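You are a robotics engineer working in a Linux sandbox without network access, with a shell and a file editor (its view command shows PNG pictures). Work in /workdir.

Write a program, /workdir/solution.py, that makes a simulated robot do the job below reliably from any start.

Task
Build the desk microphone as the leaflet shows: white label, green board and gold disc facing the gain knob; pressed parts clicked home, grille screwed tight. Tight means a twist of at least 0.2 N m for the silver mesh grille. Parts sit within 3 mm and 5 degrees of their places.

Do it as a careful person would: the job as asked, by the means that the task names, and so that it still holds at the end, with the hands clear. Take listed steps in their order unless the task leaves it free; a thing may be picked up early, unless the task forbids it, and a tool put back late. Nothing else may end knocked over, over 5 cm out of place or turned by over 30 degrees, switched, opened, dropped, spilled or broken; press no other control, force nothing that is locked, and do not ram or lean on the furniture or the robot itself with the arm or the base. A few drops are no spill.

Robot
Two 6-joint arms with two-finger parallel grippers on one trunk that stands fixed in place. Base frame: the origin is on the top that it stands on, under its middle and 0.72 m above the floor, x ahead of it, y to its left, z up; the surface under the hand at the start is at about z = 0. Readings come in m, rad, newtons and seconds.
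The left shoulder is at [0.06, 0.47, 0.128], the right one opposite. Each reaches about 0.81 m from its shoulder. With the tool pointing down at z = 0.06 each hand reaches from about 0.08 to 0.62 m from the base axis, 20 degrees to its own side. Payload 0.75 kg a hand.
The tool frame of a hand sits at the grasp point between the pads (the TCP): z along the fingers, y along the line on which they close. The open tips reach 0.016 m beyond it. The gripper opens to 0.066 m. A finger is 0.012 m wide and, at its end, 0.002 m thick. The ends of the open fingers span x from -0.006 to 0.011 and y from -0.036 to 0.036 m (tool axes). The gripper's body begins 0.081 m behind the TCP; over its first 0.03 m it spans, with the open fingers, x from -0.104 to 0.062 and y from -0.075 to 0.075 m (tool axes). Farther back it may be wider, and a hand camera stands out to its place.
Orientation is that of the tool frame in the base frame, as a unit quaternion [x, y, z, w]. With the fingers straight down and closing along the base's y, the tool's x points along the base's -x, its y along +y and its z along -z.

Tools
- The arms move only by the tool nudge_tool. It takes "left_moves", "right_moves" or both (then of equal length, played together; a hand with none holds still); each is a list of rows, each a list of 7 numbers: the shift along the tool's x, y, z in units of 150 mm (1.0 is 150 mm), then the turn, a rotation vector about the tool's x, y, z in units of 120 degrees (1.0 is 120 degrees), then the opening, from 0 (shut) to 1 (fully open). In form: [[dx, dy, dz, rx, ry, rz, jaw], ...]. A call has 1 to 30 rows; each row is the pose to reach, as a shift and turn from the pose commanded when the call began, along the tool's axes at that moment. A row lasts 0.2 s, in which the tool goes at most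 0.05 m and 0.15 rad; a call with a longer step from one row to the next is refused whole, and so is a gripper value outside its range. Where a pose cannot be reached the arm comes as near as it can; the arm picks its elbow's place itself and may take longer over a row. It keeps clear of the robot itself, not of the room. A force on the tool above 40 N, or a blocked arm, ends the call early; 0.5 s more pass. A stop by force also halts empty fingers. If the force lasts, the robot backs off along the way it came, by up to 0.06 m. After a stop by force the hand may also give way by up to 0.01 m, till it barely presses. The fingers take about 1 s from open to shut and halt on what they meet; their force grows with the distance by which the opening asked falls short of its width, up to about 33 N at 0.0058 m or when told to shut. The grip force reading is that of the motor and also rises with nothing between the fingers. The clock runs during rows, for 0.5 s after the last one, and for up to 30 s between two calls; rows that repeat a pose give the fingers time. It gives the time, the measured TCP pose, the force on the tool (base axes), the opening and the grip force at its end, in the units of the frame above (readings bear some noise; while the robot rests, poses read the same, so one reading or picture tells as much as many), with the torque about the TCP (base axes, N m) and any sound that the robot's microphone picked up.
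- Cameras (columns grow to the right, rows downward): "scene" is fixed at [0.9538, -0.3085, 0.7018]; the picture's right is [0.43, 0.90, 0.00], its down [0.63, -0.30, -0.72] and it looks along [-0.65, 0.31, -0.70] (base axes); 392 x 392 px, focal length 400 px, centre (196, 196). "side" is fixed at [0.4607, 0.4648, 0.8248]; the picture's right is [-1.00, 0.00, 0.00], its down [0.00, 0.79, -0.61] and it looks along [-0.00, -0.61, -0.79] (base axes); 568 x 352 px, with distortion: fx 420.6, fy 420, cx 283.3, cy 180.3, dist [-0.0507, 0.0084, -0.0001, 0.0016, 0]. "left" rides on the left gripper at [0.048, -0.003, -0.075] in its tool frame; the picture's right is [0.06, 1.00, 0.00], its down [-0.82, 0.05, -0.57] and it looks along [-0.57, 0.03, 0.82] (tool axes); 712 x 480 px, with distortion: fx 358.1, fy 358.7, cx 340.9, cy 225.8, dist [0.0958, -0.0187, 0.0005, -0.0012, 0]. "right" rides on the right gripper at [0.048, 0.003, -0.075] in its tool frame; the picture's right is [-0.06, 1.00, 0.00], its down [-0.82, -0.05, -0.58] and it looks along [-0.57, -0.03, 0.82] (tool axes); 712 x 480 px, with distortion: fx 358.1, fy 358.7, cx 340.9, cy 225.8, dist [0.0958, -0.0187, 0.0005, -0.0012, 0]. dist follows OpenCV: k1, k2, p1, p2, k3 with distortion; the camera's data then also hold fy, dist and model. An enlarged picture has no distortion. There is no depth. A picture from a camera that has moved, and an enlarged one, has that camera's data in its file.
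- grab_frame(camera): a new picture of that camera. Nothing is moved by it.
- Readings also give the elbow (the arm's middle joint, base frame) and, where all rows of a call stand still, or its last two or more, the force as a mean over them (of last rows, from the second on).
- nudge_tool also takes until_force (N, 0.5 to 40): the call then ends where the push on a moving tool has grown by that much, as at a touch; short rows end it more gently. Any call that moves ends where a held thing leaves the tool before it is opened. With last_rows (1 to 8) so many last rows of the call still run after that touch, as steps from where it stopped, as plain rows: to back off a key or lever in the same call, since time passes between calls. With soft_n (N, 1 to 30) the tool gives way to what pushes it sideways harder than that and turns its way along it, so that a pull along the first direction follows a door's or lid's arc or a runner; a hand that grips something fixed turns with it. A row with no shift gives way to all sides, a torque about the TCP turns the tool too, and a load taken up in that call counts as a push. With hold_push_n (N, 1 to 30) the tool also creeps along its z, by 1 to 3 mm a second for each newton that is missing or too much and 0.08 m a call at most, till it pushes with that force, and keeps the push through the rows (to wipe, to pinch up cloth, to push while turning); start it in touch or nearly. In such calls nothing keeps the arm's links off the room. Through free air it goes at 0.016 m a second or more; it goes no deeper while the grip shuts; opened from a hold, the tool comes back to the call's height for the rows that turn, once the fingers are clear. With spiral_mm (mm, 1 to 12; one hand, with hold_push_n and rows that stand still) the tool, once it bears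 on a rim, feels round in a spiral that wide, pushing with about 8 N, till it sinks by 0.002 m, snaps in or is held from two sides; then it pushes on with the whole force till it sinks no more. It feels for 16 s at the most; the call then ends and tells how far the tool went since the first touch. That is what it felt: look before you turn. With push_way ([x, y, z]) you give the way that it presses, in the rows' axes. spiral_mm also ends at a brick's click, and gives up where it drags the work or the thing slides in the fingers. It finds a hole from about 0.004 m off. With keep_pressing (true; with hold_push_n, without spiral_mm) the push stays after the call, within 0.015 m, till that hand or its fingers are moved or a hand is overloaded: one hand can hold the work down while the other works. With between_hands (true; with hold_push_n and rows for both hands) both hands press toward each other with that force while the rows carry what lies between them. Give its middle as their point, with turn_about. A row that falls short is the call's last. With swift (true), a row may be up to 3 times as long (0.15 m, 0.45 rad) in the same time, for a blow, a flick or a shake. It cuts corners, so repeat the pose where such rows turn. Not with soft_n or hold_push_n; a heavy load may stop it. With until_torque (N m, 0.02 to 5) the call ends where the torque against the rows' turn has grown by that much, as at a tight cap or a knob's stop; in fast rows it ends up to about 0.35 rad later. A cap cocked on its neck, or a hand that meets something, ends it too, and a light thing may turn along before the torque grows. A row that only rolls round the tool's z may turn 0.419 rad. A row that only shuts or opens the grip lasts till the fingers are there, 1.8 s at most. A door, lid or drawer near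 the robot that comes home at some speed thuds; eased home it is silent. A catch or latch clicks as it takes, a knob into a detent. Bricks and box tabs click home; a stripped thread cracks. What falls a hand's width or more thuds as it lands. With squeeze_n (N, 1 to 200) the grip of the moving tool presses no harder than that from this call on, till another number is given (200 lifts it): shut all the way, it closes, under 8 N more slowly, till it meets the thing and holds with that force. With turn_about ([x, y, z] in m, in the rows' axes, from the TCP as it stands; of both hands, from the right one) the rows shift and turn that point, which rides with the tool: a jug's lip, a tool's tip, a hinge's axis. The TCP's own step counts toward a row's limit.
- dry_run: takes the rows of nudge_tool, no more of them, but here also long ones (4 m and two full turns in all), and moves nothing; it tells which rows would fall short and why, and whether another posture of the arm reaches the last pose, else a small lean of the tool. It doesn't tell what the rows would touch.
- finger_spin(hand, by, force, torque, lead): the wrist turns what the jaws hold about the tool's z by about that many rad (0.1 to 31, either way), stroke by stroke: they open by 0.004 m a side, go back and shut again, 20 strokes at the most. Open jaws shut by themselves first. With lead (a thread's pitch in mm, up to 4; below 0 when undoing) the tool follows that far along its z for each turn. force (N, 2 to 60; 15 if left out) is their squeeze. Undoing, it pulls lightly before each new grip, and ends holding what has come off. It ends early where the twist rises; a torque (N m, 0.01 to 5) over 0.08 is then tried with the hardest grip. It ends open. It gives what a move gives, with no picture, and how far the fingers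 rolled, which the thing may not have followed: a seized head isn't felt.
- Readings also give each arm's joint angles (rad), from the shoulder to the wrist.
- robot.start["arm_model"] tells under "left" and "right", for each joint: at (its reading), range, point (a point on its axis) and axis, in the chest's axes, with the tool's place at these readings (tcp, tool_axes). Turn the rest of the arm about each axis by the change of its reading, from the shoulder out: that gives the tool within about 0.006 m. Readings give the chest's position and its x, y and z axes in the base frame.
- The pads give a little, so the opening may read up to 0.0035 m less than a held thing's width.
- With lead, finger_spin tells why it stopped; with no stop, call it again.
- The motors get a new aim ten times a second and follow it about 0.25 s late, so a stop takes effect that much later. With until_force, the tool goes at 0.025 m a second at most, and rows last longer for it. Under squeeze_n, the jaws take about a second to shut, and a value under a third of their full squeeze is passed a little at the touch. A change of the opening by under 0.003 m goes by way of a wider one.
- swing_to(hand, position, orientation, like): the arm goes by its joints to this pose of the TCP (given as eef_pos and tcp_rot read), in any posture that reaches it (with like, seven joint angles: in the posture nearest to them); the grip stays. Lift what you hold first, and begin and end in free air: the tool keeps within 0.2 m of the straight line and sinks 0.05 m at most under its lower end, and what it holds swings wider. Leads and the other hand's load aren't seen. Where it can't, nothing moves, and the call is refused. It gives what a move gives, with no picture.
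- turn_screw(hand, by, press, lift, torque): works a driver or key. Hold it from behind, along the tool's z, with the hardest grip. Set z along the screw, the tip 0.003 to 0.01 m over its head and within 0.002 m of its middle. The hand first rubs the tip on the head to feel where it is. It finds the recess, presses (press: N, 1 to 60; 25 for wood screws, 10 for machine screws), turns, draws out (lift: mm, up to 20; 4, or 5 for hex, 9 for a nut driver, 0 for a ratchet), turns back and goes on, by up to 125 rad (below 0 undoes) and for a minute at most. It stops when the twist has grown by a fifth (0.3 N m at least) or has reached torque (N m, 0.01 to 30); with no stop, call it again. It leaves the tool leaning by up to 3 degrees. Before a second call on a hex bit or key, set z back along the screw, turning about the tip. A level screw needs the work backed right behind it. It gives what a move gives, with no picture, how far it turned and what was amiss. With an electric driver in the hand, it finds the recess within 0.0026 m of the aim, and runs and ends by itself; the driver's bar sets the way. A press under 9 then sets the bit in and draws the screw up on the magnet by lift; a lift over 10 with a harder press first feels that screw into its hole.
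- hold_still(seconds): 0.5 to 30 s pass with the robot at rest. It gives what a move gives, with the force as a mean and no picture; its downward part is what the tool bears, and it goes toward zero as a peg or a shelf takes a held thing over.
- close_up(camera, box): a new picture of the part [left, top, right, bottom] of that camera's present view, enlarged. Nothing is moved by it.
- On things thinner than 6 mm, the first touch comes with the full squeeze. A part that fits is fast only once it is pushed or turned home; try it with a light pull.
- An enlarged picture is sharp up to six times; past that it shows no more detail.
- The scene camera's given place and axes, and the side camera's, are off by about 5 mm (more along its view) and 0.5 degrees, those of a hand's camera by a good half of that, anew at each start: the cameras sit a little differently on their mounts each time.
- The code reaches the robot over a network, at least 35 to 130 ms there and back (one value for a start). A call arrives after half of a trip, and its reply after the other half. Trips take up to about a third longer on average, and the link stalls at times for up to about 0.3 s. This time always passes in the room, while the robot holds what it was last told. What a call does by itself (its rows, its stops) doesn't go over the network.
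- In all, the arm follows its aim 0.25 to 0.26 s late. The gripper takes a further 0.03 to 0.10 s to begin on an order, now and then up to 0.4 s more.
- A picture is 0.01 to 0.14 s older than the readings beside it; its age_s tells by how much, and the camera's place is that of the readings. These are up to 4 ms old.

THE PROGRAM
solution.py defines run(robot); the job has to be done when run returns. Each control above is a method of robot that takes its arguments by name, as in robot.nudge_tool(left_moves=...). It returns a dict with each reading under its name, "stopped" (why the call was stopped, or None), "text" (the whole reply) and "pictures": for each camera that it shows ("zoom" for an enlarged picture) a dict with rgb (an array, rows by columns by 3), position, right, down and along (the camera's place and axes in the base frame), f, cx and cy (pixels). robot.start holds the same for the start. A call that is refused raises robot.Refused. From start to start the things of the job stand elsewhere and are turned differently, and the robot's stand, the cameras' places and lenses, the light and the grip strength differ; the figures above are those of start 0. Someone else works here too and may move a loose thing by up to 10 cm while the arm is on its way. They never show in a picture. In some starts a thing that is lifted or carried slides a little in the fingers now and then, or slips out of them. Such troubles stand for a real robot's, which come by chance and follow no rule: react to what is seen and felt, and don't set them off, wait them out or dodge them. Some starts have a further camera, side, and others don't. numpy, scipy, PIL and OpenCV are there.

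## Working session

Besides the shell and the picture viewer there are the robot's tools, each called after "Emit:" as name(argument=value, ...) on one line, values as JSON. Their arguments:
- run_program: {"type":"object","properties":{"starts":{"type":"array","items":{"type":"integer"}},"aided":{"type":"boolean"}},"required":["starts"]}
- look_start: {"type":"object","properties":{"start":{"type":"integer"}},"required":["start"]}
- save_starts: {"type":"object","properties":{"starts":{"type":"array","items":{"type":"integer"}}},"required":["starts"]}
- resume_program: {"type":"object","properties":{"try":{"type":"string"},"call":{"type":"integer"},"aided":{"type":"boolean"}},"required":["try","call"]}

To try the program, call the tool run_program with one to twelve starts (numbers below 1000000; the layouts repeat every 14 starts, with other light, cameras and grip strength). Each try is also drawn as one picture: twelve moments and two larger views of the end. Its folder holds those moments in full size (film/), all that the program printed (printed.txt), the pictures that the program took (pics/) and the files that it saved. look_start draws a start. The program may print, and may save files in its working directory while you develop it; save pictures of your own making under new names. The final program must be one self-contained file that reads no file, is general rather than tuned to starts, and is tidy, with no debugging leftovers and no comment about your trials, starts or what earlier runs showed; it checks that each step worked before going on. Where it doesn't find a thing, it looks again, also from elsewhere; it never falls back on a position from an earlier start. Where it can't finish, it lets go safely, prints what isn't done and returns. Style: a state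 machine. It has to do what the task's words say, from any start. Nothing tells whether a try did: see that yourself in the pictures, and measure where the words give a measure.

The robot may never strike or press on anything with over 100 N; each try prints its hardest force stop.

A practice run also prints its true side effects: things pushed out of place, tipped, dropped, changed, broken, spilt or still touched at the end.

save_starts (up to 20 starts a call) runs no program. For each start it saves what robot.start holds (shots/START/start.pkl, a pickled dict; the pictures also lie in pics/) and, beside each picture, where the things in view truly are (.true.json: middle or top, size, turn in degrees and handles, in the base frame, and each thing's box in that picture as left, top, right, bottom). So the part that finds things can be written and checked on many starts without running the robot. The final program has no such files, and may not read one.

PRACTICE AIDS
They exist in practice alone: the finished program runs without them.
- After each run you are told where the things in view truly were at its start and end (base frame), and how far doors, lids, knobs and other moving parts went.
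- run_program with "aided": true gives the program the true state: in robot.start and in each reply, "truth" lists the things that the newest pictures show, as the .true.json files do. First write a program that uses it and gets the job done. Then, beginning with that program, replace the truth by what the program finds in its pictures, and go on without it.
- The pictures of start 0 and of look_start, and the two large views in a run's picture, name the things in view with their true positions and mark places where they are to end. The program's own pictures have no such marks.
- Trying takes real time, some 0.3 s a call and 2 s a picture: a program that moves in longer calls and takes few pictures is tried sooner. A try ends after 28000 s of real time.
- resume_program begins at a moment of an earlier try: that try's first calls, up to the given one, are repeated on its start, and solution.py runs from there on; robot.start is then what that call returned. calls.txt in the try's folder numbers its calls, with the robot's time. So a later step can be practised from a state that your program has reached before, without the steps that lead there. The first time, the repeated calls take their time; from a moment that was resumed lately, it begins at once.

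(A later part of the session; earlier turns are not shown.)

```bash
cd /workdir && cat bench.py
```

```text
from arm import *


# ---------------------------------------------------------------- the bench

class Handling(NamedTuple):
    """How a part is held and put in, in mm and degrees."""
    height: float  # of the pads above its foot
    tilts: tuple  # of the hand, so that its camera sees the part's foot
    gates: tuple  # heights above its seat at which its foot has to pass a rim
    asides: tuple  # how far beside the assembly it may be held so as not to hide it, the best first
    clicks: bool = False
    thread: float = 0  # height above its seat at which it begins to be screwed
    spacing: float = 10  # between the headings from which it can be gripped


STEPS = {
    "knob": Handling(8, (20, 28), (6.7,), (0, 30), clicks=True),
    "mount": Handling(21, (20, 30), (10,), (60,), clicks=True),
    "chassis": Handling(83, (12, 18), (11.8,), (70,), clicks=True),
    "tube": Handling(15, (32, 40), (68, 5), (65,)),
    "ring": Handling(7.5, (22, 26, 30), (18,), (0,)),
    "capsule": Handling(23, (15, 25, 35), (8,), (0,), clicks=True, spacing=90),
    "grille": Handling(15, (32, 40), (48, 7.7), (65,), thread=3.3),
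    "foam": Handling(15, (32, 40), (46.5,), (70,)),
}
TOPPLES = {  # the leans, and turns about its own axis, at which a fallen part comes to rest
    "knob": [(90, 0), (180, 0)], "mount": [(42, 0), (90, 0), (180, 0)], "chassis": [(92, roll) for roll in range(0, 360, 45)],
    "tube": [(90, 0)], "ring": [], "capsule": [(98, 0), (77, 90), (98, 180), (77, 270)], "grille": [(90, 0), (180, 0)], "foam": [(90, 0)]}
MARGINS = [(0.03, 0.03), (0.16, 0.1)]  # how far beyond the board things are sought, at first and then
FULL_REACH = 0.597
VIEW_BACK = 0.09
LEEWAY = 0.022


def toppled(T):
    return lean_of(T) > 14 * DEG


def middle_of(name, T):
    return carry(T, UP * KIT[name].height / 2)


def resting(name, R):
    """The pose in which a part, so turned, rests with its middle over the origin."""
    points = corners(KIT[name].body) @ R.T
    return pose(-np.r_[(points.min(0) + points.max(0))[:2] / 2, points[:, 2].min()], R)


def all_rests(name):
    angles = [(heading, *tip) for tip in [(0, 0), *TOPPLES[name]] for heading in range(0, 360, 30 if KIT[name].keyed or tip[0] % 180 else 360)]
    return [resting(name, R) for R in Rotation.from_euler("ZXZ", angles, degrees=True).as_matrix()]


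def grip_pose(height, tilt, heading=0.0):
    """The tool's pose, in a part's frame, with the pads on its axis at that height."""
    R = hand_frame(heading, tilt)
    return pose(UP * height - R @ PAD, R)


def grips_around(step, tilt):
    return [grip_pose(step.height * MM, tilt * DEG, heading * DEG) for heading in np.arange(0, 360, step.spacing)]


def span(name, grip):
    """The part's width between the pads."""
    ways = grip[:3, 1] * np.c_[[-1, 1]]
    return sum(0.1 - min(cast(KIT[name].body, carry(grip, PAD) - 0.1 * way, way[None])[0][0], 0.1) for way in ways)


def opening(name, grip):
    return min(span(name, grip) + 22 * MM, OPEN_WIDTH)


def viewpoint(T):
    """The pose from which the camera takes in a part gripped at T, and what is under it."""
    return T @ pose((0.035, 0, -VIEW_BACK))


def overlooks(goal, step):
    """Where a part can wait, above and short of its goal, while the camera takes in the assembly."""
    ahead = level(heading_of(-goal[:3, 0]))
    offset = UP * (step.gates[0] * MM + LEEWAY) - 0.04 * ahead
    return [pose(goal[:3, 3] + offset + aside * MM * np.cross(UP, ahead), goal[:3, :3]) for aside in np.outer(step.asides, (-1, 1)).ravel()]


class Room:
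    """The free room. The leaflet counts as a wedge beside the board, and things as upright cylinders, save `without` and those around `axis`."""

    def __init__(self, bench, axis=None, without=None):
        self.board = bench.board
        posts = [(0, 0, 0.06, 9), (0, 0, 9, 0.29 if bench.board is None else BOARD_TOP)]
        for name, T in bench.places.items():
            for piece in shifted(bench.body(name), T) if name != without else ():
                points = corners([piece])
                middle = (points.min(0) + points.max(0))[:2] / 2
                posts.append((*middle, np.linalg.norm(points[:, :2] - middle, axis=1).max(), points[:, 2].max()))
        self.posts = np.array([post for post in posts if axis is None or np.hypot(*(axis[:2] - post[:2])) > post[2]])

    def clearance(self, points):
        beside = np.hypot(points[:, :1] - self.posts[:, 0], points[:, 1:2] - self.posts[:, 1]) - self.posts[:, 2]
        return np.maximum(beside, points[:, 2:] - self.posts[:, 3]).min()

    def leaflet_clearance(self, points):
        if self.board is None:
            return np.inf
        x, y, z = abs(carry(inverse(self.board), points)).T
        return np.max([x - 0.34, y - 0.39, z - 0.26, 0.88 * (0.16 - y) + 0.47 * z], axis=0).min()

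    def link_clearance(self, arm, q):
        shoulder, elbow, wrist, _ = arm.skeleton(q)
        return self.leaflet_clearance(np.r_[np.linspace(shoulder, elbow, 24), np.linspace(elbow, wrist, 12) - UP * 0.04])

    def strain(self, arm, poses, points):
        """How awkward the worst of these poses is for the arm; infinite if it can't take one."""
        worst = 0.0
        for T in poses:
            q, reach = arm.posture(T)
            if reach > FULL_REACH or q[BEND] < 15 * DEG or abs(q[TWIST]) > 125 * DEG or (abs(q - arm.limits.mean(1)) > np.ptp(arm.limits, axis=1) / 2 - 0.1).any():
                return np.inf
            hand = carry(T, points)
            room = self.clearance(hand)
            if room < 2 * MM:
                return np.inf
            excess = np.array([(0.27 - reach) / 0.03, (reach - 0.53) / 0.03, (reach - 0.575) / 0.008, abs(q[TWIST]) / (70 * DEG), (40 * DEG - q[BEND]) / (10 * DEG),
                               (0.022 - room) / 0.007, (0.018 - min(self.leaflet_clearance(hand), self.link_clearance(arm, q))) / 0.007])
            worst = max(worst, (np.maximum(excess, 0) ** 2).sum())
        return worst


class Bench:
    """What is known of the things on the table, how to find them, and how the arms get about among them."""

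    def __init__(self, rig):
        self.rig, self.board, self.woods = rig, None, {}
        self.places, self.seats, self.front = {}, {"stand": np.eye(4)}, None
        self.upset, self.barren = None, []  # the part that may have toppled or turned, and places where it proved not to be

    def body(self, name, without=None):
        """A thing's solids. The stand counts with all that is built on it, the knob last to mark its front."""
        if name != "stand":
            return KIT[name].body
        built = [each for each in self.seats if each != without]
        return [piece for each in built[2:] + built[:2] for piece in shifted(KIT[each].body, self.seats[each])]

    def floor(self, points):
        """The height of the board or the table under each point."""
        return np.where((abs(carry(inverse(self.board), points))[..., :2] < BOARD_HALF).all(-1), BOARD_TOP, 0)

    def settle(self, name, T):
        """Notes that a thing is at T."""
        self.places[name] = T if toppled(T) else upright([*T[:2, 3], self.floor(T[:3, 3])], yaw_of(T))
        if name == "stand":
            self.front = yaw_of(T)

    def travel(self, arm, T, load=()):
        """Swings the arm to the pose, lifted by its shoulder as far as the things on the table need."""
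        room, points = Room(self), np.array([*hand_points(max(arm.width, arm.jaw * OPEN_WIDTH)), *load])
        start, end = arm.q, arm.posture(T)[0]

        def merit(lift):
            path = np.linspace(arm.lifted(start, lift), arm.lifted(end, lift), 30)
            hand = np.concatenate([carry(arm.tool_at(q), points) for q in path])
            links = min(room.link_clearance(arm, q) for q in path[2:-2:3])
            return min(room.clearance(hand), room.leaflet_clearance(hand) + 0.02, links + 0.055, 0.05) - 0.005 * lift

        lift = max(np.arange(0, 41, 4) * DEG, key=merit)
        stations = [start, arm.lifted(start, lift), arm.lifted(end, lift), end] if lift else [start, end]
        arm.track([q for a, b in zip(stations, stations[1:]) for q in arm.swing(a, b)])

    def park(self, arm, load=(), heading=0.0, tilt=25 * DEG):
        T = pose(arm.shoulder * (1, 1, 0) + 0.3 * level(heading) + 0.36 * UP, hand_frame(heading, tilt))
        if np.linalg.norm(arm.tool[:3, 3] - T[:3, 3]) > 0.05:
            self.travel(arm, T, load)

    def pick_strain(self, room, arm, name, grip):
        poses = [backed(self.places[name] @ grip, back) for back in (0, VIEW_BACK / 2, VIEW_BACK)]
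        return room.strain(arm, poses + [raised(poses[0], 0.04)], hand_points(opening(name, grip)))

    def put_strain(self, room, arm, name, grip):
        """The strain of putting the part in, and the pose from which to sight the assembly before that."""
        goal, step = self.places["stand"] @ KIT[name].seat @ grip, STEPS[name]
        strain = room.strain(arm, [goal], hand_points(span(name, grip), opening(name, grip), sight=()))
        if np.isinf(strain):
            return strain, None
        hand = hand_points(opening(name, grip))
        strain = max(strain, room.strain(arm, [raised(goal, step.gates[0] * MM + LEEWAY), viewpoint(goal)], hand))
        laden = np.r_[hand, carry(inverse(grip), corners(KIT[name].body))]
        options = [(max(strain, room.strain(arm, [T], laden)) + 3 * (i // 2), T) for i, T in enumerate(overlooks(goal, step))]
        return min(options, key=lambda option: option[0])

    def plan_grip(self, name, busy):
        """The arm and the grip (the tool's pose in the part's frame) that serve best both to pick the part and to put it in, or None."""
        step, seat, options = STEPS[name], self.places["stand"] @ KIT[name].seat, []
        here, there = Room(self, self.places[name][:3, 3]), Room(self, seat[:3, 3])
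        for arm in self.rig.arms.values():
            for tilt in step.tilts:
                grips = grips_around(step, tilt)
                puts = np.array([self.put_strain(there, arm, name, grip)[0] for grip in grips])
                picks = np.array([self.pick_strain(here, arm, name, grip) for grip in grips])
                total = picks + (puts if KIT[name].keyed else puts.min()) + 0.5 * (arm is not busy)
                options.append((total.min(), arm, grips[total.argmin()]))
        strain, arm, grip = min(options, key=lambda option: option[0])
        return (arm, grip) if np.isfinite(strain) else None

    def plan_regrip(self, arm, name):
        """The grip that serves best for a part that is on the stand already."""
        room = Room(self, (self.places["stand"] @ KIT[name].seat)[:3, 3])
        grips = [grip for tilt in STEPS[name].tilts for grip in grips_around(STEPS[name], tilt)]
        return min(grips, key=lambda grip: self.put_strain(room, arm, name, grip)[0])

    def plan_views(self, name):
        """Arms, and poses from which their cameras take in a part from different sides."""
        middle, room, views = middle_of(name, self.places[name]), Room(self), []
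        for arm in sorted(self.rig.arms.values(), key=lambda arm: np.linalg.norm(middle - arm.shoulder)):
            for heading in heading_of(middle - arm.shoulder) + np.array([0, -55, 55]) * DEG:
                poses = [viewpoint(pose(middle) @ grip_pose(0.02, tilt * DEG, heading)) for tilt in (20, 35, 5)]
                views += [(arm, T) for T in poses if room.strain(arm, [T], hand_points(OPEN_WIDTH)) < 20][:1]
        return views

    def grazes(self, T):
        points = carry(T, HAND_BODY)
        return (points[:, 2] - self.floor(points)).min() < 7 * MM

    def crosswise_grips(self, name):
        """Grips on a part, however it lies, that close along a level line across its axis."""
        T, at = self.places[name], UP * STEPS[name].height * MM
        lying = abs(T[2, 2]) < 0.9
        headings = heading_of(T[:3, 2 if lying else 0]) + np.arange(0, 360, 180 if lying else 90) * DEG
        frames = [hand_frame(heading, tilt * DEG) for heading in headings for tilt in range(-42, 61, 6)]
        picks = [pose(carry(T, at) - R @ PAD, R) for R in frames]
        return [inverse(T) @ pick for pick in picks if not self.grazes(pick)]

    def better_rests(self, name, grip):
        """Ways to set a gripped part down, each with its drawback. At best it is tipped upright and faces the front."""
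        T, lean = self.places[name], lean_of(self.places[name])
        hinge = max((way * (T @ grip)[:3, 1] for way in (-1, 1)), key=lambda axis: (turn(axis * np.pi / 2) @ T[:3, 2])[2])
        tip = lean if lean < 120 * DEG else 90 * DEG
        for share, drawback in ((1, 0), (0.87, 6), (0, 50)) if toppled(T) else ((0, 0),):
            for yaw in range(0, 360, 30):
                rest = resting(name, turn(UP * yaw * DEG) @ turn(hinge * tip * share) @ T[:3, :3])
                yield rest, drawback + (KIT[name].keyed and not toppled(rest)) * wrap(yaw_of(rest) - self.front) ** 2

    def tipping_strain(self, room, name, T):
        """The strain of gripping a part that lies at T so that it can be tipped upright."""
        pick = pose(carry(T, UP * STEPS[name].height * MM)) @ grip_pose(0, 42 * DEG, heading_of(-T[:3, 2]))
        return min(room.strain(arm, [pick, backed(pick, VIEW_BACK)], hand_points(OPEN_WIDTH)) for arm in self.rig.arms.values())

    def plan_righting(self, name):
        """The arm, the grip and the pose on a free spot that leave a toppled or awkward part easier to take."""
        room, least, plan = Room(self, self.places[name][:3, 3], name), np.inf, None
        spots = sorted(on_board(self.board, -0.05, 0.05), key=lambda spot: -room.clearance(spot[None]))[:16]
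        for arm, grip in product(self.rig.arms.values(), self.crosswise_grips(name)):
            pick, hand = self.pick_strain(room, arm, name, grip), hand_points(opening(name, grip))
            for spot, (rest, drawback) in product(spots, self.better_rests(name, grip)):
                T = pose(spot) @ rest
                if pick + drawback < least and not self.grazes(T @ grip):
                    strain = pick + drawback + room.strain(arm, [T @ grip, raised(T @ grip, 0.04), backed(T @ grip, 0.035)], hand)
                    strain += self.tipping_strain(room, name, T) if toppled(T) and strain < least else 0
                    if strain < least:
                        least, plan = strain, (arm, grip, T)
        if plan is None:
            raise Setback(f"no arm has room to take the {KIT[name].title}")
        return plan

    def plan_overlook(self, arm, name, held):
        """The best pose from which to bring the held part to its seat, or None."""
        seat = self.places["stand"] @ KIT[name].seat
        grips = [spun(np.eye(4), angle * DEG) @ inverse(held) for angle in range(0, 360, 360 if KIT[name].keyed else 5)]
        room = Room(self, seat[:3, 3])
        strain, T = min((self.put_strain(room, arm, name, grip) for grip in grips), key=lambda option: option[0])
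        return T if np.isfinite(strain) else None

    def plan_strokes(self, axis):
        """The arm, the grip on an upright axis and half the stroke for screwing. The hand leans only if it can't reach otherwise."""
        room, options = Room(self, axis[:3, 3]), []
        for arm in self.rig.arms.values():
            for tilt in range(0, 31, 5):
                grip = pose(UP * 0.032, hand_frame(heading_of(axis[:3, 3] - arm.shoulder) - yaw_of(axis), tilt * DEG))
                half = (50 if tilt else 120) * DEG
                poses = [spun(axis, angle) @ grip for angle in (-half - 15 * DEG, 0, half)]
                options.append((room.strain(arm, poses, hand_points(OPEN_WIDTH)) + (8 + tilt / 5 if tilt else 0), arm, grip, half))
        strain, *plan = min(options, key=lambda option: option[0])
        if np.isinf(strain):
            raise Setback("no arm reaches the top of the microphone")
        return plan

    def view(self, camera, points=None, margin=0.01):
        picture = self.rig.look(camera, points, margin)
        return picture, hue_maps(picture, self.woods[camera])

    def take_stock(self, camera):
        """Finds the board if it isn't known yet, and its colour in this camera. Gives a wide picture, or None if that fails."""
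        picture = self.rig.look(camera)
        if self.board is None:
            self.board = find_board(picture)
        wood = None if self.board is None else wood_colour(picture, self.board)
        if wood is not None:
            self.woods[camera] = wood
        return picture if camera in self.woods else None

    def scan(self, camera, wide, margin):
        """Enlarged pictures of the board and a margin around it, with the arms and the other things wiped from their colour maps."""
        middles = grid(*(np.linspace(0.085 - half, half - 0.085, int(half / 0.09) + 1) for half in BOARD_HALF + margin))
        middles = carry(self.board, np.c_[middles, np.zeros(len(middles))])
        tile = np.array([(x, y, z) for x in (-0.085, 0.085) for y in (-0.085, 0.085) for z in (0, 0.08)]) @ self.board[:3, :3].T
        views = [self.view(camera, middle + tile, 0.02) for middle in middles[wide.holds(wide.project(middles), -30)]]
        known = [piece for name, T in self.places.items() for piece in shifted(self.body(name), T)]
        for picture, maps in views:
            blank(picture, maps, known + picture.screen)
        return views

    def fit_fallen(self, view, name, near):
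        """The merit and the pose of the likeliest way in which a fallen part lies near that point."""
        body, places, options = KIT[name].body, grid(*[np.linspace(-0.021, 0.021, 15)] * 2) + near[:2], [(0, None)]
        places = np.c_[places, np.zeros(len(places))]
        places[:, 2] = self.floor(places)
        for _, T in sorted(likely_places(*view, body, all_rests(name), places, 1), key=lambda guess: -guess[0])[:10]:
            roll = np.r_[0, 0, 0, T[:3, 2]] * 12 * DEG
            fit = locate(view[0], body, T, doubt(2.5 * MM, [5 * DEG, 5 * DEG, 12 * DEG], T[:3, 3] - middle_of(name, T)) + np.outer(roll, roll))
            options.append((fit.support * colour_match(*view, body, fit.T) * (0.9 if toppled(fit.T) else 1), fit.T))
        return max(options, key=lambda option: option[0])

    def fit_standing(self, view, name, T):
        fit = locate(view[0], self.body(name), T, doubt([4 * MM, 4 * MM, 0.2 * MM], [0.1 * DEG, 0.1 * DEG, 2 * DEG]))
        return fit.support * colour_match(*view, self.body(name), fit.T), fit.T

    def identify(self, name, camera, views, margin):
        """Looks closely at the likeliest places of a thing, and notes the one that bears it out."""
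        part, body, upset = KIT[name], self.body(name), name == self.upset
        places = on_board(self.board, margin, np.clip(min(part.radius, part.height) / 5, 2 * MM, 5 * MM) * (1.5 if upset else 1))
        places[:, 2] = self.floor(places)
        rests = all_rests(name)[::2] if upset else [upright((0, 0, 0), yaw_of(self.board) if self.front is None else self.front)]
        guesses = sorted((guess for view in views for guess in likely_places(*view, body, rests, places)), key=lambda guess: -guess[0])
        best, tried, reach = (0.13 if upset else 0.19, None, None), [], 0.03 if upset else 0.015
        for match, T in guesses:
            if len(tried) == 6 or (best[1] is not None and match < (0.5 if upset else 0.7) * guesses[0][0]):
                break
            if all(np.linalg.norm(middle_of(name, T) - other) > reach for other in tried + self.barren * upset):
                tried.append(middle_of(name, T))
                view = self.view(camera, corners(shifted(body, T)), reach)
                fitted = self.fit_fallen(view, name, tried[-1]) if upset else self.fit_standing(view, name, T)
                best = max(best, (*fitted, view), key=lambda option: option[0])
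        _, T, view = best
        if T is not None:
            if part.keyed and not upset:
                poses, scores = facings(*view, body, T)
                scores[::6] += 0.2
                scores[0] += 0.3 * (self.front is not None)
                T = poses[scores.argmax()]
            self.settle(name, T)
            for view in views:
                blank(*view, shifted(body, T))

    def outlooks(self, free_arms):
        """The cameras to search with: the fixed ones, then those of the hands from above the table."""
        yield from (camera for camera in ("scene", "side") if camera in self.rig.lenses)
        for arm in free_arms:
            for heading in (25, 60):
                self.park(arm, heading=-np.sign(arm.shoulder[1]) * heading * DEG, tilt=10 * DEG)
                yield arm.side
            self.park(arm)

    def find(self, names, free_arms):
        """Searches for those things, the bulkiest first, on the board and around it."""
        names = sorted(names, key=lambda name: -KIT[name].radius ** 2 * KIT[name].height)
        for camera in self.outlooks(free_arms):
            wide = self.take_stock(camera)
            for margin in MARGINS if wide else ():
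                views = self.scan(camera, wide, margin)
                for name in names:
                    if name not in self.places:
                        self.identify(name, camera, views, margin)
                if all(name in self.places for name in names):
                    return
```

```bash
cd /workdir && cat arm.py
```

```text
from search import *


# ---------------------------------------------------------------- the arms

OPEN_WIDTH = 0.066
ROW_SHIFT, ROW_TURN = 0.15, 120 * DEG
JOINT_STIFFNESS = np.array([80, 280, 260, 60, 115, 25])
FRICTION_READING = np.array([1.7, 2.8, 2.4, 0.8, 1.3, 0.35]) / DEG
WAIST, SHOULDER, ELBOW, TWIST, BEND, ROLL = range(6)
WRIST = np.array([0, 0, -0.2])
PAD = np.array([5.3, 0, 12]) * MM
FIRST_ERROR = np.diag(np.r_[np.array([1, 1, 1, 2.5, 2.5, 2.5]) * DEG, np.array([7, 7, 1]) * MM] ** 2)


class Setback(Exception):
    """A step has not worked. It may name the state that makes up for it."""

    def __init__(self, trouble, remedy=None):
        super().__init__(trouble)
        self.remedy = remedy


def finger(side, grow):
    tip = [(x, y, 16 + grow) for x in (0.3 - grow, 10.3 + grow) for y in (-0.2 - grow, 1.5 + grow)]
    root = [(-26.5 - grow, 7.3 - grow, -58), (-26.5, 20, -58), (24.7 + grow, 7.3 - grow, -58), (24.7 + grow, 35 + 4 * grow, -58)]
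    return Block("black", [(x, side * y, z) for x, y, z in tip + root])


FINGERS = {grow: [finger(side, grow) for side in (-1, 1)] for grow in (0, 0.6)}
HAND_BODY = MM * np.array([
    *((x, y, z) for x in np.linspace(-104, 62, 7) for y in np.linspace(-75, 75, 6) for z in (-81, -111)),  # the gripper
    *((66, y, -62) for y in (-22, 0, 22)), (39, 0, -57),  # the camera
    *((x, y, z) for x in (-40, 40) for y in (-40, 40) for z in (-155, -200))])  # the wrist
LINE_OF_SIGHT = MM * np.array([(31, 0, -40), (22, 0, -23)])


def fingers(width, grow=0.6):
    """The two fingers in the tool's frame, a little enlarged unless told otherwise."""
    return [(solid, pose((0, side * width / 2, 0))) for side, solid in zip((-1, 1), FINGERS[grow])]


def hand_points(*widths, sight=LINE_OF_SIGHT):
    """Points on the outside of the hand, in the tool's frame, with the fingers at each of the openings."""
    ends = [corners([piece]) for width in widths for piece in fingers(width, 0)]
    return np.concatenate([*(np.linspace(end[:4], end[4:], 13).reshape(-1, 3) for end in ends), HAND_BODY, np.reshape(sight, (-1, 3))])


def hand_frame(heading, tilt):
    """Fingers that lean from straight down by `tilt` toward `heading`, with the camera on the low side."""
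    ahead = np.array([np.cos(heading), np.sin(heading), 0])
    z, x = ahead * np.sin(tilt) - UP * np.cos(tilt), -ahead * np.cos(tilt) - UP * np.sin(tilt)
    return np.c_[x, np.cross(z, x), z]


def camera_pose(data):
    u, _, v = np.linalg.svd(np.c_[data["right"], data["down"], data["along"]])
    return pose(data["position"], u @ v)


def spun(T, angle):
    return T @ upright((0, 0, 0), angle)


def backed(T, distance):
    return T @ pose((0, 0, -distance))


def raised(T, height):
    return pose(T[:3, 3] + UP * height, T[:3, :3])


def line(A, B, shift, angle):
    """Evenly spaced poses from A (left out) to B."""
    step = step_between(A, B)
    count = int(max(np.linalg.norm(step[:3]) / shift, np.linalg.norm(step[3:]) / angle)) + 1
    return [nudged(A, step * (i + 1) / count) for i in range(count)]


class Arm:
    """One arm. Its poses are true ones: the readings, corrected by the joint offsets that its camera reveals."""

    def __init__(self, rig, side):
        self.rig, self.side = rig, side
        start = rig.robot.start
        model, chest = start["arm_model"][side], np.array(start["chest position"])
        self.used = [i for i, (low, high) in enumerate(model["range"]) if high > low]
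        self.home, self.limits, axes, points = (np.array(model[key])[self.used] for key in ("at", "range", "axis", "point"))
        self.axes, self.points = unit(axes), points + chest
        self.crosses = np.array([np.cross(np.eye(3), axis) for axis in self.axes])
        u, _, v = np.linalg.svd(np.array(model["tool_axes"]).T)
        self.home_tool = pose(model["tcp"] + chest, u @ v)
        self.shoulder = self.points[SHOULDER]
        self.links = np.linalg.norm(np.diff([self.shoulder, self.points[ELBOW], carry(self.home_tool, WRIST)], axis=0), axis=1)
        self.error, self.error_cov, self.oriented = np.zeros(9), FIRST_ERROR, False
        self.slack, self.jaw = np.zeros(6), 1.0
        self.q = self.joints_of(start)
        self.read(start)
        self.read_mount = inverse(self.forward(self.q)[0]) @ camera_pose(start["pictures"][side])
        self.mount = self.read_mount

    def forward(self, q):
        """The tool's pose, its rates of change with the joints, and the joints' places."""
        R, p, axes, points = np.eye(3), np.zeros(3), np.empty((6, 3)), np.empty((6, 3))
        for j, (angle, K) in enumerate(zip(q - self.home, self.crosses)):
            axes[j], points[j] = R @ self.axes[j], R @ self.points[j] + p
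            R = R @ (np.eye(3) + np.sin(angle) * K + (1 - np.cos(angle)) * K @ K)
            p = points[j] - R @ self.points[j]
        T = pose(p, R) @ self.home_tool
        return T, np.r_[np.cross(axes, T[:3, 3] - points).T, axes.T], points

    def inverse(self, T, q):
        for _ in range(30):
            now, J, _ = self.forward(q)
            miss = step_between(now, T)
            if abs(miss).max() < 1e-6:
                break
            step = np.linalg.solve(J.T @ J + 1e-6 * np.eye(6), J.T @ miss)
            q = q + step * min(1, 0.4 / abs(step).max())
        return q

    def bearings(self, wrist):
        """The waist's, shoulder's and elbow's angles that put the wrist there, each from a zero of its own."""
        span, (upper, fore) = wrist - self.shoulder, self.links
        length = np.linalg.norm(span)
        lift, bend = np.arccos(np.clip([(upper ** 2 + length ** 2 - fore ** 2) / (2 * upper * length),
                                        (upper ** 2 + fore ** 2 - length ** 2) / (2 * upper * fore)], -1, 1))
        return np.array([heading_of(span) * self.axes[WAIST, 2], -np.arcsin(span[2] / length) - lift, -bend])

    def posture(self, T):
        """The joints for a pose with the elbow up and the wrist bent down, and the wrist's distance from the shoulder."""
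        T, q = pose(-self.error[6:]) @ T, np.zeros(6)
        q[:3] = self.home[:3] + wrap(self.bearings(carry(T, WRIST)) - self.bearings(carry(self.home_tool, WRIST)))
        straight, J, _ = self.forward(q)
        R, axes = straight[:3, :3].T @ T[:3, :3], straight[:3, :3].T @ J[3:, 3:]
        way = np.sign(axes[1, 1])
        q[TWIST] = np.arctan2(way * R[1, 2], way * R[0, 2]) * np.sign(axes[2, 0])
        q[BEND] = np.arccos(np.clip(R[2, 2], -1, 1))
        q[ROLL] = np.arctan2(way * R[2, 1], -way * R[2, 0]) * np.sign(axes[2, 2])
        return q - self.error[:6], np.linalg.norm(carry(T, WRIST) - self.shoulder)

    def joints_of(self, reply):
        """The joint readings, made finer by the tool's reading."""
        T = pose(reply[self.side + "_eef_pos"], Rotation.from_quat(reply[self.side + "_tcp_rot"]).as_matrix())
        q = np.array(reply[self.side + "_joint angles"])[self.used]
        now, J, _ = self.forward(q)
        weighted = J.T / np.repeat([0.04 * MM, 0.1 * DEG], 3) ** 2
        return q + np.linalg.solve(weighted @ J + np.eye(6) / (0.05 * DEG) ** 2, weighted @ step_between(now, T))

    def read(self, reply):
        self.note_joints(self.joints_of(reply))
        self.width, self.moment = reply[self.side + "_grip_width"], np.array(reply[self.side + "_moment"])
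        self.force = np.array(reply.get(self.side + "_mean force", reply[self.side + "_ft_force"]))

    def feel_slack(self):
        """In free air the force reading is the joints' friction, which tells how far each aim leads."""
        T, J, points = self.forward(self.q)
        torques = -np.cross(J[3:].T, carry(T, WRIST) - points) @ self.force - J[3:].T @ self.moment
        self.slack = self.slack + np.array([0.5, 0.7, 0.8, 0.7, 0.9, 0.6]) * (torques / FRICTION_READING - self.slack)

    def note_joints(self, q):
        self.slack, self.q = self.slack - (q - self.q), q

    @property
    def tool(self):
        return pose(self.error[6:]) @ self.forward(self.q + self.error[:6])[0]

    @property
    def camera(self):
        return self.tool @ self.mount

    def joints_for(self, T, near):
        return self.inverse(pose(-self.error[6:]) @ T, near + self.error[:6]) - self.error[:6]

    def error_rates(self, point):
        """How a thing seen at this point seems to move with the arm's error."""
        T, J, _ = self.forward(self.q + self.error[:6])
        J[:3] += np.cross(J[3:].T, point - T[:3, 3]).T
        return np.c_[J, np.eye(6, 3)]

    def sight_doubt(self, point):
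        """How far a thing at this point may seem off in this arm's camera."""
        H = self.error_rates(point)
        return H @ self.error_cov @ H.T + doubt(1.5 * MM, 0.7 * DEG, point - self.tool[:3, 3])

    def learn(self, seen, known, sigmas):
        """Corrects the arm's error from a thing's seen pose and its known one; returns the seen pose, corrected."""
        in_hand = inverse(self.tool) @ seen
        H, miss = self.error_rates(seen[:3, 3]), step_between(seen, known)
        noise = doubt(1.2 * MM, 0.6 * DEG) + np.diag(np.square(sigmas))
        gain = self.error_cov @ H.T @ np.linalg.inv(H @ self.error_cov @ H.T + noise)
        self.error = self.error + gain @ miss
        self.error_cov = self.error_cov - gain @ H @ self.error_cov + np.diag(np.r_[np.full(6, 0.1 * DEG), np.full(3, 0.2 * MM)] ** 2)
        return self.tool @ in_hand

    def tool_at(self, q):
        return pose(self.error[6:]) @ self.forward(q + self.error[:6])[0]

    def skeleton(self, q):
        """The places of the shoulder, the elbow, the wrist and the TCP."""
        T, _, points = self.forward(q + self.error[:6])
        return np.array([self.shoulder, points[ELBOW], carry(T, WRIST), T[:3, 3]]) + self.error[6:]

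    def body(self):
        """Generous solids around the arm and its hand."""
        body, joints = placed([box("black", (-110, 80), (-85, 85), (-200, -50))], self.tool), self.skeleton(self.q)
        for a, b in zip(joints, joints[1:]):
            z = unit(b - a)
            x = unit(np.cross(z, np.eye(3)[abs(z).argmin()]))
            body.append((rod("black", 65, -40, np.linalg.norm(b - a) / MM + 20), pose(a, np.c_[x, np.cross(z, x), z])))
        return body

    def calibrate(self):
        """Finds how the camera sits on the hand, from its view of the empty fingers."""
        tips = [(x, y, z) for x in (0, 0.01) for y in (-0.045, 0.045) for z in (0.016, -0.01)]
        picture = self.rig.look(self.side, carry(self.tool, tips), 0.005)
        picture.screen = []
        fit = locate(picture, fingers(self.width, 0), self.tool, doubt(3 * MM, 0.3 * DEG, self.tool[:3, 3] - picture.eye))
        if fit.support > 0.35:
            self.mount = inverse(fit.T) @ picture.camera
        return fit.support > 0.35

    def play(self, q, way):
        """By how much each joint's aim must lead before its friction lets it move that way."""
        reach = np.hypot(*(self.forward(q)[0][:2, 3] - self.shoulder[:2]))
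        forth = np.array([0.18, 0.9 * reach, 0.42, 0.1, 0.18, 0.14])
        back = np.where(np.arange(6) == SHOULDER, 1.6 * reach, forth)
        return np.where(way > 0, forth, back) * np.sign(way) * DEG

    def send(self, aims, **options):
        """Plays joint aims as rows, which count from the present aim. Tells whether they ran to their end."""
        poses = [self.forward(self.q + self.slack)[0]]
        for q in aims:
            poses += line(poses[-1], self.forward(q)[0], 0.048, 0.145)
        rows_per_call = min(30, int(2.6 / max(np.linalg.norm(step_between(A, B)[3:]) + 1e-3 for A, B in zip(poses, poses[1:]))))
        for first in range(0, len(poses) - 1, rows_per_call):
            rows = inverse(poses[first]) @ poses[first + 1:first + 1 + rows_per_call]
            rows = [np.r_[T[:3, 3] / ROW_SHIFT, turn_vector(T[:3, :3]) / ROW_TURN, self.jaw].tolist() for T in rows]
            reply = self.rig.call("nudge_tool", **{self.side + "_moves": rows}, **options)
            if reply["stopped"] or "out of reach" in reply["text"]:
                self.slack = np.zeros(6)
                return not reply["stopped"] and np.linalg.norm((self.forward(self.q)[0] - poses[-1])[:3, 3]) < 0.015
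        self.slack = aims[-1] - self.q
        return True

    def ramp(self, aim, rows, **options):
        start = self.q + self.slack
        return self.send([start + (aim - start) * (i + 1) / rows for i in range(rows)], **options)

    def leading(self, path):
        """Aims for the joint poses, with each joint's aim leading by its play."""
        rest, way, aims = self.q, np.zeros(6), []
        for q in path:
            due = abs(q - rest) > 0.04 * DEG
            way, rest = np.where(due, q - rest, way), np.where(due, q, rest)
            aims.append(q + self.play(q, way))
        return aims

    def track(self, path):
        """Moves through the joint poses in free air, and centres the aims at the end."""
        aims = self.leading(path)
        if not self.send(aims + [aims[-1]] * 2 + [path[-1]]):
            raise Setback(f"the {self.side} arm was stopped on its way")
        self.slack = np.clip(self.slack, -0.3 * DEG, 0.3 * DEG)
        self.feel_slack()

    def swing(self, start, end, shift=0.035):
        """Joint poses in even steps from start (left out) to end."""
        samples = [self.forward(start + (end - start) * k / 4)[0] for k in range(5)]
        steps = np.array([step_between(A, B) for A, B in zip(samples, samples[1:])])
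        count = int(4 * max(np.linalg.norm(steps[:, :3], axis=1).max() / shift, np.linalg.norm(steps[:, 3:], axis=1).max() / 0.1)) + 1
        return [start + (end - start) * (k + 1) / count for k in range(count)]

    def move(self, *poses, pace=12 * MM):
        """Takes the tool along straight lines through the poses."""
        path = [self.q]
        for A, B in zip([self.tool, *poses], poses):
            for T in line(A, B, pace, 0.1):
                path.append(self.joints_for(T, path[-1]))
        if abs(np.diff(path, axis=0)).max() > 0.5:
            raise Setback(f"the {self.side} arm is at the end of its reach")
        self.track(path[1:])

    def step(self, change, rows=2):
        """Moves some joints a little, and eases the aims of the others."""
        lead = 0.85 * self.play(self.q, change)
        kept = np.sign(change) * np.clip(self.slack * np.sign(change), abs(lead), 2.5 * abs(lead))
        start = self.q + np.where(change == 0, 0.4 * self.slack, kept)
        self.send([start + change * (i + 1) / rows for i in range(rows)])
        self.feel_slack()

    def lowered(self, q, point, height):
        """The joints with the shoulder alone turned until this point of the tool is at the given height."""
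        q = q.copy()
        for _ in range(3):
            at = carry(self.tool_at(q), point)
            q[SHOULDER] += (at[2] - height) / np.hypot(*(at - self.shoulder)[:2])
        return q

    def lifted(self, q, angle):
        """The joints with the shoulder raised by the angle, as far as the wrist stays well ahead of the waist's axis."""
        span = self.skeleton(q)[2] - self.shoulder
        return q - np.eye(6)[SHOULDER] * np.clip(np.arctan2(np.hypot(*span[:2]), span[2]) - 16 * DEG, 0, angle)

    def above(self, goal, point, height):
        """The pose from which the shoulder alone lowers that point of the tool by `height` into the goal."""
        return self.tool_at(self.lowered(self.joints_for(goal, self.q), point, carry(goal, point)[2] + height))

    def miss_below(self, goal, point):
        """How the tool would miss its goal, at this point of it, if the shoulder alone lowered it there."""
        target = carry(goal, point)
        q = self.lowered(self.q, point, target[2])
        T, J, _ = self.forward(q + self.error[:6])
        J[:3] += np.cross(J[3:].T, T[:3, :3] @ point).T
        return step_between(self.tool_at(q) @ pose(point), goal @ pose(point)), J

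    def aimed(self, goal, point, within):
        miss = self.miss_below(goal, point)[0]
        return np.linalg.norm(miss[:2]) < within and np.linalg.norm(miss[3:5]) < 2.2 * DEG and abs(miss[5]) < 1.2 * DEG

    def trim(self, goal, point, within, rounds=4):
        """Brings the tool onto the shoulder's arc through the goal, by the wrist as far as that serves."""
        weights = 1 / np.array([0.1 * MM, 0.1 * MM, 0.1 * MM, 1 * DEG, 1 * DEG, 0.7 * DEG])
        for _ in range(rounds):
            if self.aimed(goal, point, within):
                break
            miss, J = self.miss_below(goal, point)
            free = abs(np.linalg.solve(J, miss)) > np.array([0.25, 0, 0.7, 0, 0, 0.4]) * DEG
            change = np.zeros(6)
            change[free] = np.linalg.lstsq(J[:, free] * weights[:, None], miss * weights, rcond=None)[0]
            rise = J[2] @ change - J[2, SHOULDER] * change[SHOULDER]
            change[SHOULDER] *= rise < -2 * MM
            self.step(np.where(abs(change) > 0.02 * DEG, change, 0))

    def lower(self, point, height, pace=2 * MM):
        """Lowers that point of the tool to the height by the shoulder alone."""
        change = self.lowered(self.q, point, height) - self.q
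        self.step(change, int(np.clip(abs(carry(self.tool, point)[2] - height) / pace + 1, 1, 25)))

    def yielding(self, q, force, point):
        """By how much the aims must lead for this point of the tool to push with that force."""
        T, J, _ = self.forward(q + self.error[:6])
        return J.T @ np.r_[force, np.cross(T[:3, :3] @ point, force)] / JOINT_STIFFNESS

    def push(self, q, force, point, rows=5, **options):
        """Aims for the joint pose, pressing straight down with that point of the tool."""
        return self.ramp(q + self.yielding(q, -UP * force, point), rows, **options)

    def set_jaw(self, width):
        self.jaw = min(width / OPEN_WIDTH, 1.0)
        self.send([self.q + self.slack] * 3)


class Crank:
    """A hand that swings about an upright axis, `half` either way from the grip, to screw what it holds."""

    def __init__(self, arm, axis, grip, half):
        self.arm, self.axis, self.grip, self.half = arm, axis, grip, half
        self.offset, self.trail = arm.q - arm.posture(axis @ grip)[0], []

    @property
    def angle(self):
        return yaw_of(inverse(self.axis) @ self.arm.tool @ inverse(self.grip))

    @property
    def twist(self):
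        return -self.arm.moment @ self.arm.tool[:3, 2]

    def path(self, start, end, step):
        angles = np.linspace(start, end, int(abs(end - start) / step) + 2)[1:]
        return [self.arm.posture(spun(self.axis, angle) @ self.grip)[0] + self.offset for angle in angles]

    def note_drift(self):
        self.trail.append(self.arm.tool[:2, 3] - self.arm.tool_at(self.path(self.angle, self.angle, 1)[0])[:2, 3])

    def turn(self, start, end, step=4.1 * DEG, **options):
        """Swings between the angles while pressing down lightly. Tells whether that ran without a stop."""
        self.note_drift()
        path = self.path(start, end, step)
        moving = np.ptp(self.path(-self.half, self.half, 0.3), axis=0) > 1 * DEG
        aims = np.where(moving, self.arm.leading(path), path)
        return self.arm.send([aim + self.arm.yielding(aim, -5 * UP, np.zeros(3)) for aim in aims], **options)

    def unwind(self, angle):
        """Opens the fingers and swings them to that angle, about the axis that the last strokes have circled."""
        self.note_drift()
        self.axis, self.trail = pose([*np.mean(self.trail, axis=0), 0]) @ self.axis, []
        self.arm.ramp(self.arm.q, 2)
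        self.arm.set_jaw(OPEN_WIDTH)
        self.arm.track(self.path(self.angle, angle, 0.13))


class Rig:
    """The robot: its two arms and its cameras."""

    def __init__(self, robot):
        self.robot = robot
        self.lenses, self.clicked = robot.start["pictures"], False
        self.arms = {side: Arm(self, side) for side in ("left", "right")}

    def call(self, name, **arguments):
        reply = getattr(self.robot, name)(**arguments)
        for noise in re.findall("snap|click|pop", "".join(re.findall("heard:.*", reply["text"]))):
            self.clicked = noise != "pop"
        if "left_eef_pos" in reply:
            for arm in self.arms.values():
                arm.read(reply)
        return reply

    def box_around(self, camera, points, margin):
        """The part of the camera's view that shows the points, in its own pixels."""
        lens, arm = self.lenses[camera], self.arms.get(camera)
        size = np.array(lens["rgb"].shape[1::-1])
        if points is None:
            return [0, 0, *size.tolist()]
        local = carry(inverse(arm.camera if arm else camera_pose(lens)), points)
        flat = np.clip(local[:, :2] / np.maximum(local[:, 2:], 0.01), -1.2, 1.2)
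        k1, k2 = lens.get("dist", (0, 0))[:2]
        r2 = (flat ** 2).sum(1, keepdims=True)
        pixels = flat * (1 + k1 * r2 + k2 * r2 ** 2) * lens["f"] + (lens["cx"], lens["cy"])
        pad = margin * lens["f"] / max(np.median(local[:, 2]), 0.03)
        low, high = np.clip(pixels.min(0) - pad, 0, size), np.clip(pixels.max(0) + pad, 0, size)
        half = np.clip(((high - low) / size).max(), 1 / 6, 1) * size / 2
        middle = np.clip((low + high) / 2, half, size - half)
        return np.r_[middle - half, middle + half].round().astype(int).tolist()

    def look(self, camera, points=None, margin=0.01):
        """A new picture of that camera, enlarged on the points."""
        data = self.call("close_up", camera=camera, box=self.box_around(camera, points, margin))["pictures"]["zoom"]
        T, arm = camera_pose(data), self.arms.get(camera)
        if arm:
            arm.note_joints(arm.inverse(T @ inverse(arm.read_mount), arm.q))
            T, screen = arm.camera, shifted(fingers(arm.width), arm.tool)
        else:
            screen = [piece for arm in self.arms.values() for piece in arm.body()]
        return Picture(np.ascontiguousarray(data["rgb"]), T, data["f"], (data["cx"] - 0.5, data["cy"] - 0.5), screen)
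```

```bash
cd /workdir && cat parts.py t43.py t41.py t30.py; cat stub.py build.py
```

```text
from vision import *


# ---------------------------------------------------------------- the kit

BOARD_TOP = 7 * MM
SHAFT = pose((0, -40 * MM, 0))
DISC = pose((0, 0, 24.7 * MM), turn((np.pi / 2, 0, 0)))


class Part:
    """A part of the kit, with its frame at the middle of its foot. A keyed part's last solid marks its front, toward -y."""

    def __init__(self, title, solids, seat, keyed=False):
        self.title, self.keyed = title, keyed
        self.body = placed(solids, np.eye(4))
        self.seat = pose(np.array(seat) * MM)
        points = corners(self.body)
        self.radius, self.height = np.hypot(points[:, 0], points[:, 1]).max(), points[:, 2].max()


KIT = {
    "stand": Part("desk stand", [
        Lathe("black", [(0, 0), (64.6, 0), (66, 1.4), (66, 10.7), (65.3, 11.8), (35, 17), (0, 17)], smooth=True),
        rod("black", 9, 17, 50.1), peg("silver", 4.95, 50.1, 60, 1.2), rod("black", 2.9, 17, 24.6, SHAFT),
        Lathe("silver", [(2.9, 24.7), (0, 24.7)], SHAFT)], (0, 0, 0), keyed=True),
    "knob": Part("gain knob", [
        Lathe("orange", [(0, 0), (8.8, 0), (8.8, 12.3), (8.1, 13.7), (0, 13.7)], smooth=True),
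        Lathe("silver", [(6.8, 14), (0, 14)])], (0, -40, 18)),
    "mount": Part("shock mount", [
        sleeve("black", 25.44, 29, 11.9, 31.8), rod("black", 15.65, 0, 19.6), peg("silver", 4.95, 19.6, 29.5, 1.1),
        Lathe("white", [(29.1, 15.5), (29.1, 27.6)], arc=30.5 * DEG)], (0, 0, 50), keyed=True),
    "chassis": Part("chassis", [
        rod("black", 23, 0, 22), Lathe("silver", [(20.2, 22), (20.2, 23), (18.55, 27), (0, 27)]),
        box("silver", (-17, 17), (-4, 4), (27, 78)), Lathe("silver", [(0, 78), (20.07, 78), (20.07, 86), (18.55, 90), (0, 90)]),
        peg("silver", 5, 90, 98, 1.3), box("green", (-14.2, 14.2), (-4.3, -3), (28, 77.5))], (0, 0, 70), keyed=True),
    "tube": Part("body tube", [sleeve("blue", 21.35, 23.05, 0, 50)], (0, 0, 92)),
    "ring": Part("trim ring", [sleeve("gold", 21.3, 24, 0, 10)], (0, 0, 142)),
    "capsule": Part("capsule", [
        box("white", (-8.9, 8.9), (-8.9, 8.9), (0, 9.9)),
        Lathe("black", [(0, -4.9), (14.4, -4.9), (14.9, -4.4), (14.9, 4.4), (14.4, 4.9), (0, 4.9)], DISC, smooth=True),
        Lathe("gold", [(13.6, 5.3), (0, 5.3)], DISC)], (0, 0, 160), keyed=True),
    "grille": Part("mesh grille", [
        Lathe("mesh", [(0, 0), (23.5, 0), (23.5, 49.9)]), Lathe("silver", [(23.5, 49.9), (21.15, 56.2), (0, 56.2)])], (0, 0, 152.3)),
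    "foam": Part("foam windscreen", [
        Lathe("red", [(0, 0), (28, 0), (29, 3), (29, 40), (27, 47), (21, 53), (11, 56), (0, 57)], smooth=True)], (0, 0, 162)),
}
from t30 import *
from t39 import clear,dense
from t28 import clear as lclear
shut,opened=dense(.017),dense(.0396)
for s in (0,2,5,12,21,15,6,10,23):
    b,T=world(s); arm,grip=b.plan_grip('knob',None); G=b.places.pop('knob')@grip; ov=b.plan_overlook(arm,'knob',inverse(grip)); S=b.places['stand']
    goal=S@KIT['knob'].seat; goal=spun(goal,yaw_of(inverse(goal)@ov@inverse(grip)))@grip; L=inverse(S)@goal
    b.seats['knob']=KIT['knob'].seat; g2=KIT['knob'].seat@b.plan_regrip(arm,'knob')
    d=lambda L:'t%.0f h%.0f clear %.1f/%.1f c%.0f'%(np.degrees(np.arccos(-L[2,2])),np.degrees(heading_of(-L[:3,0])),clear(carry(L,shut)),clear(carry(L,opened)),lclear(arm,arm.posture(S@L)[0],T['leaflet'])[0][0])
    print(s,arm.side,'pick c%.0f r%.3f'%(lclear(arm,arm.posture(G)[0],T['leaflet'])[0][0],arm.posture(G)[1]),'put',d(L),'r%.3f'%arm.posture(goal)[1],'overlook',(carry(inverse(goal),ov[:3,3])/MM).round(0),'| regrip',d(g2))
from t39 import *
from t30 import world
from t28 import clear as lclear
shut,opened=dense(.017),dense(.0396)
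b,T=world(0); arm=b.rig.arms['right']
def vis(G,gap,view=False):
    K=raised(KIT['knob'].seat,gap*MM); G=viewpoint(G) if view else raised(G,gap*MM)
    cam=G@arm.mount; P=Picture(np.zeros((480,712,3),np.uint8),cam,358,(340,225),shifted(fingers(.04 if view else .017),G))
    a=len(Outline(P,KIT['knob'].body,K,1.5).points); P.screen+=KIT['stand'].body[:3]
    return len(Outline(P,KIT['knob'].body,K,1.5).points)/a
print('clearance, visible share at gap 13.7, 6.7, 3.7, 0, from viewpoint')
for t in (24,28,32):
  for h in (-90,-85,-82,-80,-77,-75):
    G=KIT['knob'].seat@grip_pose(8.5*MM,t*DEG,h*DEG)
    print(t,h,'%.1f (at 3.7: %.1f)'%(clear(carry(G,shut)),clear(carry(raised(G,.0037),shut))),' '.join('%.2f'%vis(G,g) for g in(13.7,6.7,3.7,0)),'%.2f'%vis(G,0,True))
for s in (0,5,12):
    b,T=world(s); arm=b.rig.arms['right']; row=[]; room=Room(b)
    for t in (14,20,24,28,32,36):
        P=b.places['knob']; h=heading_of(P[:3,3]-arm.shoulder); q,r=arm.posture(pose(P[:3,3])@grip_pose(.0085,t*DEG,h))
        row.append('t%d c%.0f wedge%.0f'%(t,lclear(arm,q,T['leaflet'])[0][0],room.link_clearance(arm,q)/MM))
    print(s,' | '.join(row))
import json,glob,pickle
from job import *
from dev import NAMES
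class R: pass
def world(s):
    r=R(); r.start=pickle.load(open('shots/%d/start.pkl'%s,'rb')); b=Bench(Rig(r)); T={}
    for f in glob.glob('shots/%d/pics/*.true.json'%s):
        for t in json.load(open(f))['things']: T[t['name']]=t
    b.places={k:upright([*T[n]['centre'][:2],T[n]['foot_top_z'][k=='board']],T[n]['yaw']*DEG) for k,n in NAMES.items() if n in T and (k in KIT or k=='board')}
    b.board=b.places.pop('board'); return b,T
if __name__=='__main__':
  from t28 import clear
  for s in (0,2,4,5,8,11,12,17,21,15,6,10,13,23):
    b,T=world(s); busy=None; row=[]
    for k in STEPS:
        if k not in b.places: row.append(k[:2]+' unseen'); b.seats[k]=KIT[k].seat; continue
        try: arm,grip=b.plan_grip(k,busy)
        except Setback as e: row.append(k+' FAIL'); b.seats[k]=KIT[k].seat; del b.places[k]; continue
        G=b.places.pop(k)@grip; ov=b.plan_overlook(arm,k,inverse(grip)); busy=arm
        goal=b.places['stand']@KIT[k].seat; goal=spun(goal,yaw_of(inverse(goal)@ov@inverse(grip)))@grip
        cl=[clear(arm,arm.posture(X)[0],T['leaflet'])[0][0] for X in (G,goal)]; cl=min(99,*[c if c>-60 else 99 for c in cl])
        b.seats[k]=KIT[k].seat; row.append('%s %s%2.0f c%2.0f'%(k[:2],arm.side[0],np.degrees(np.arccos(-G[2,2])),cl))
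        if k=='grille':
            axis=b.places['stand']@KIT[k].seat; a,g,h=b.plan_strokes(axis); q,r=a.posture(axis@g); row.append('SCREW %s%.0f r%.3f c%.0f'%(a.side[0],np.degrees(np.arccos(-g[2,2])),r,clear(a,q,T['leaflet'])[0][0]))
    print('%2d'%s,' | '.join(row))
import sys; sys.path.insert(0,'/workdir')
import devrun
def run(robot): devrun.run(robot)
"""concatenates the modules into one file"""
import re,sys
out=['"""Builds the desk microphone: finds each part by fitting its shape to the pictures, and puts it in under the eye of the hand\'s camera."""']
for m in 'vision parts search arm bench job'.split():
    out.append(re.sub(r'^from \w+ import \*\n+','',open(m+'.py').read()).rstrip()+'\n\n')
open(sys.argv[1] if len(sys.argv)>1 else 'final.py','w').write('\n'.join(out).rstrip()+'\n')
```

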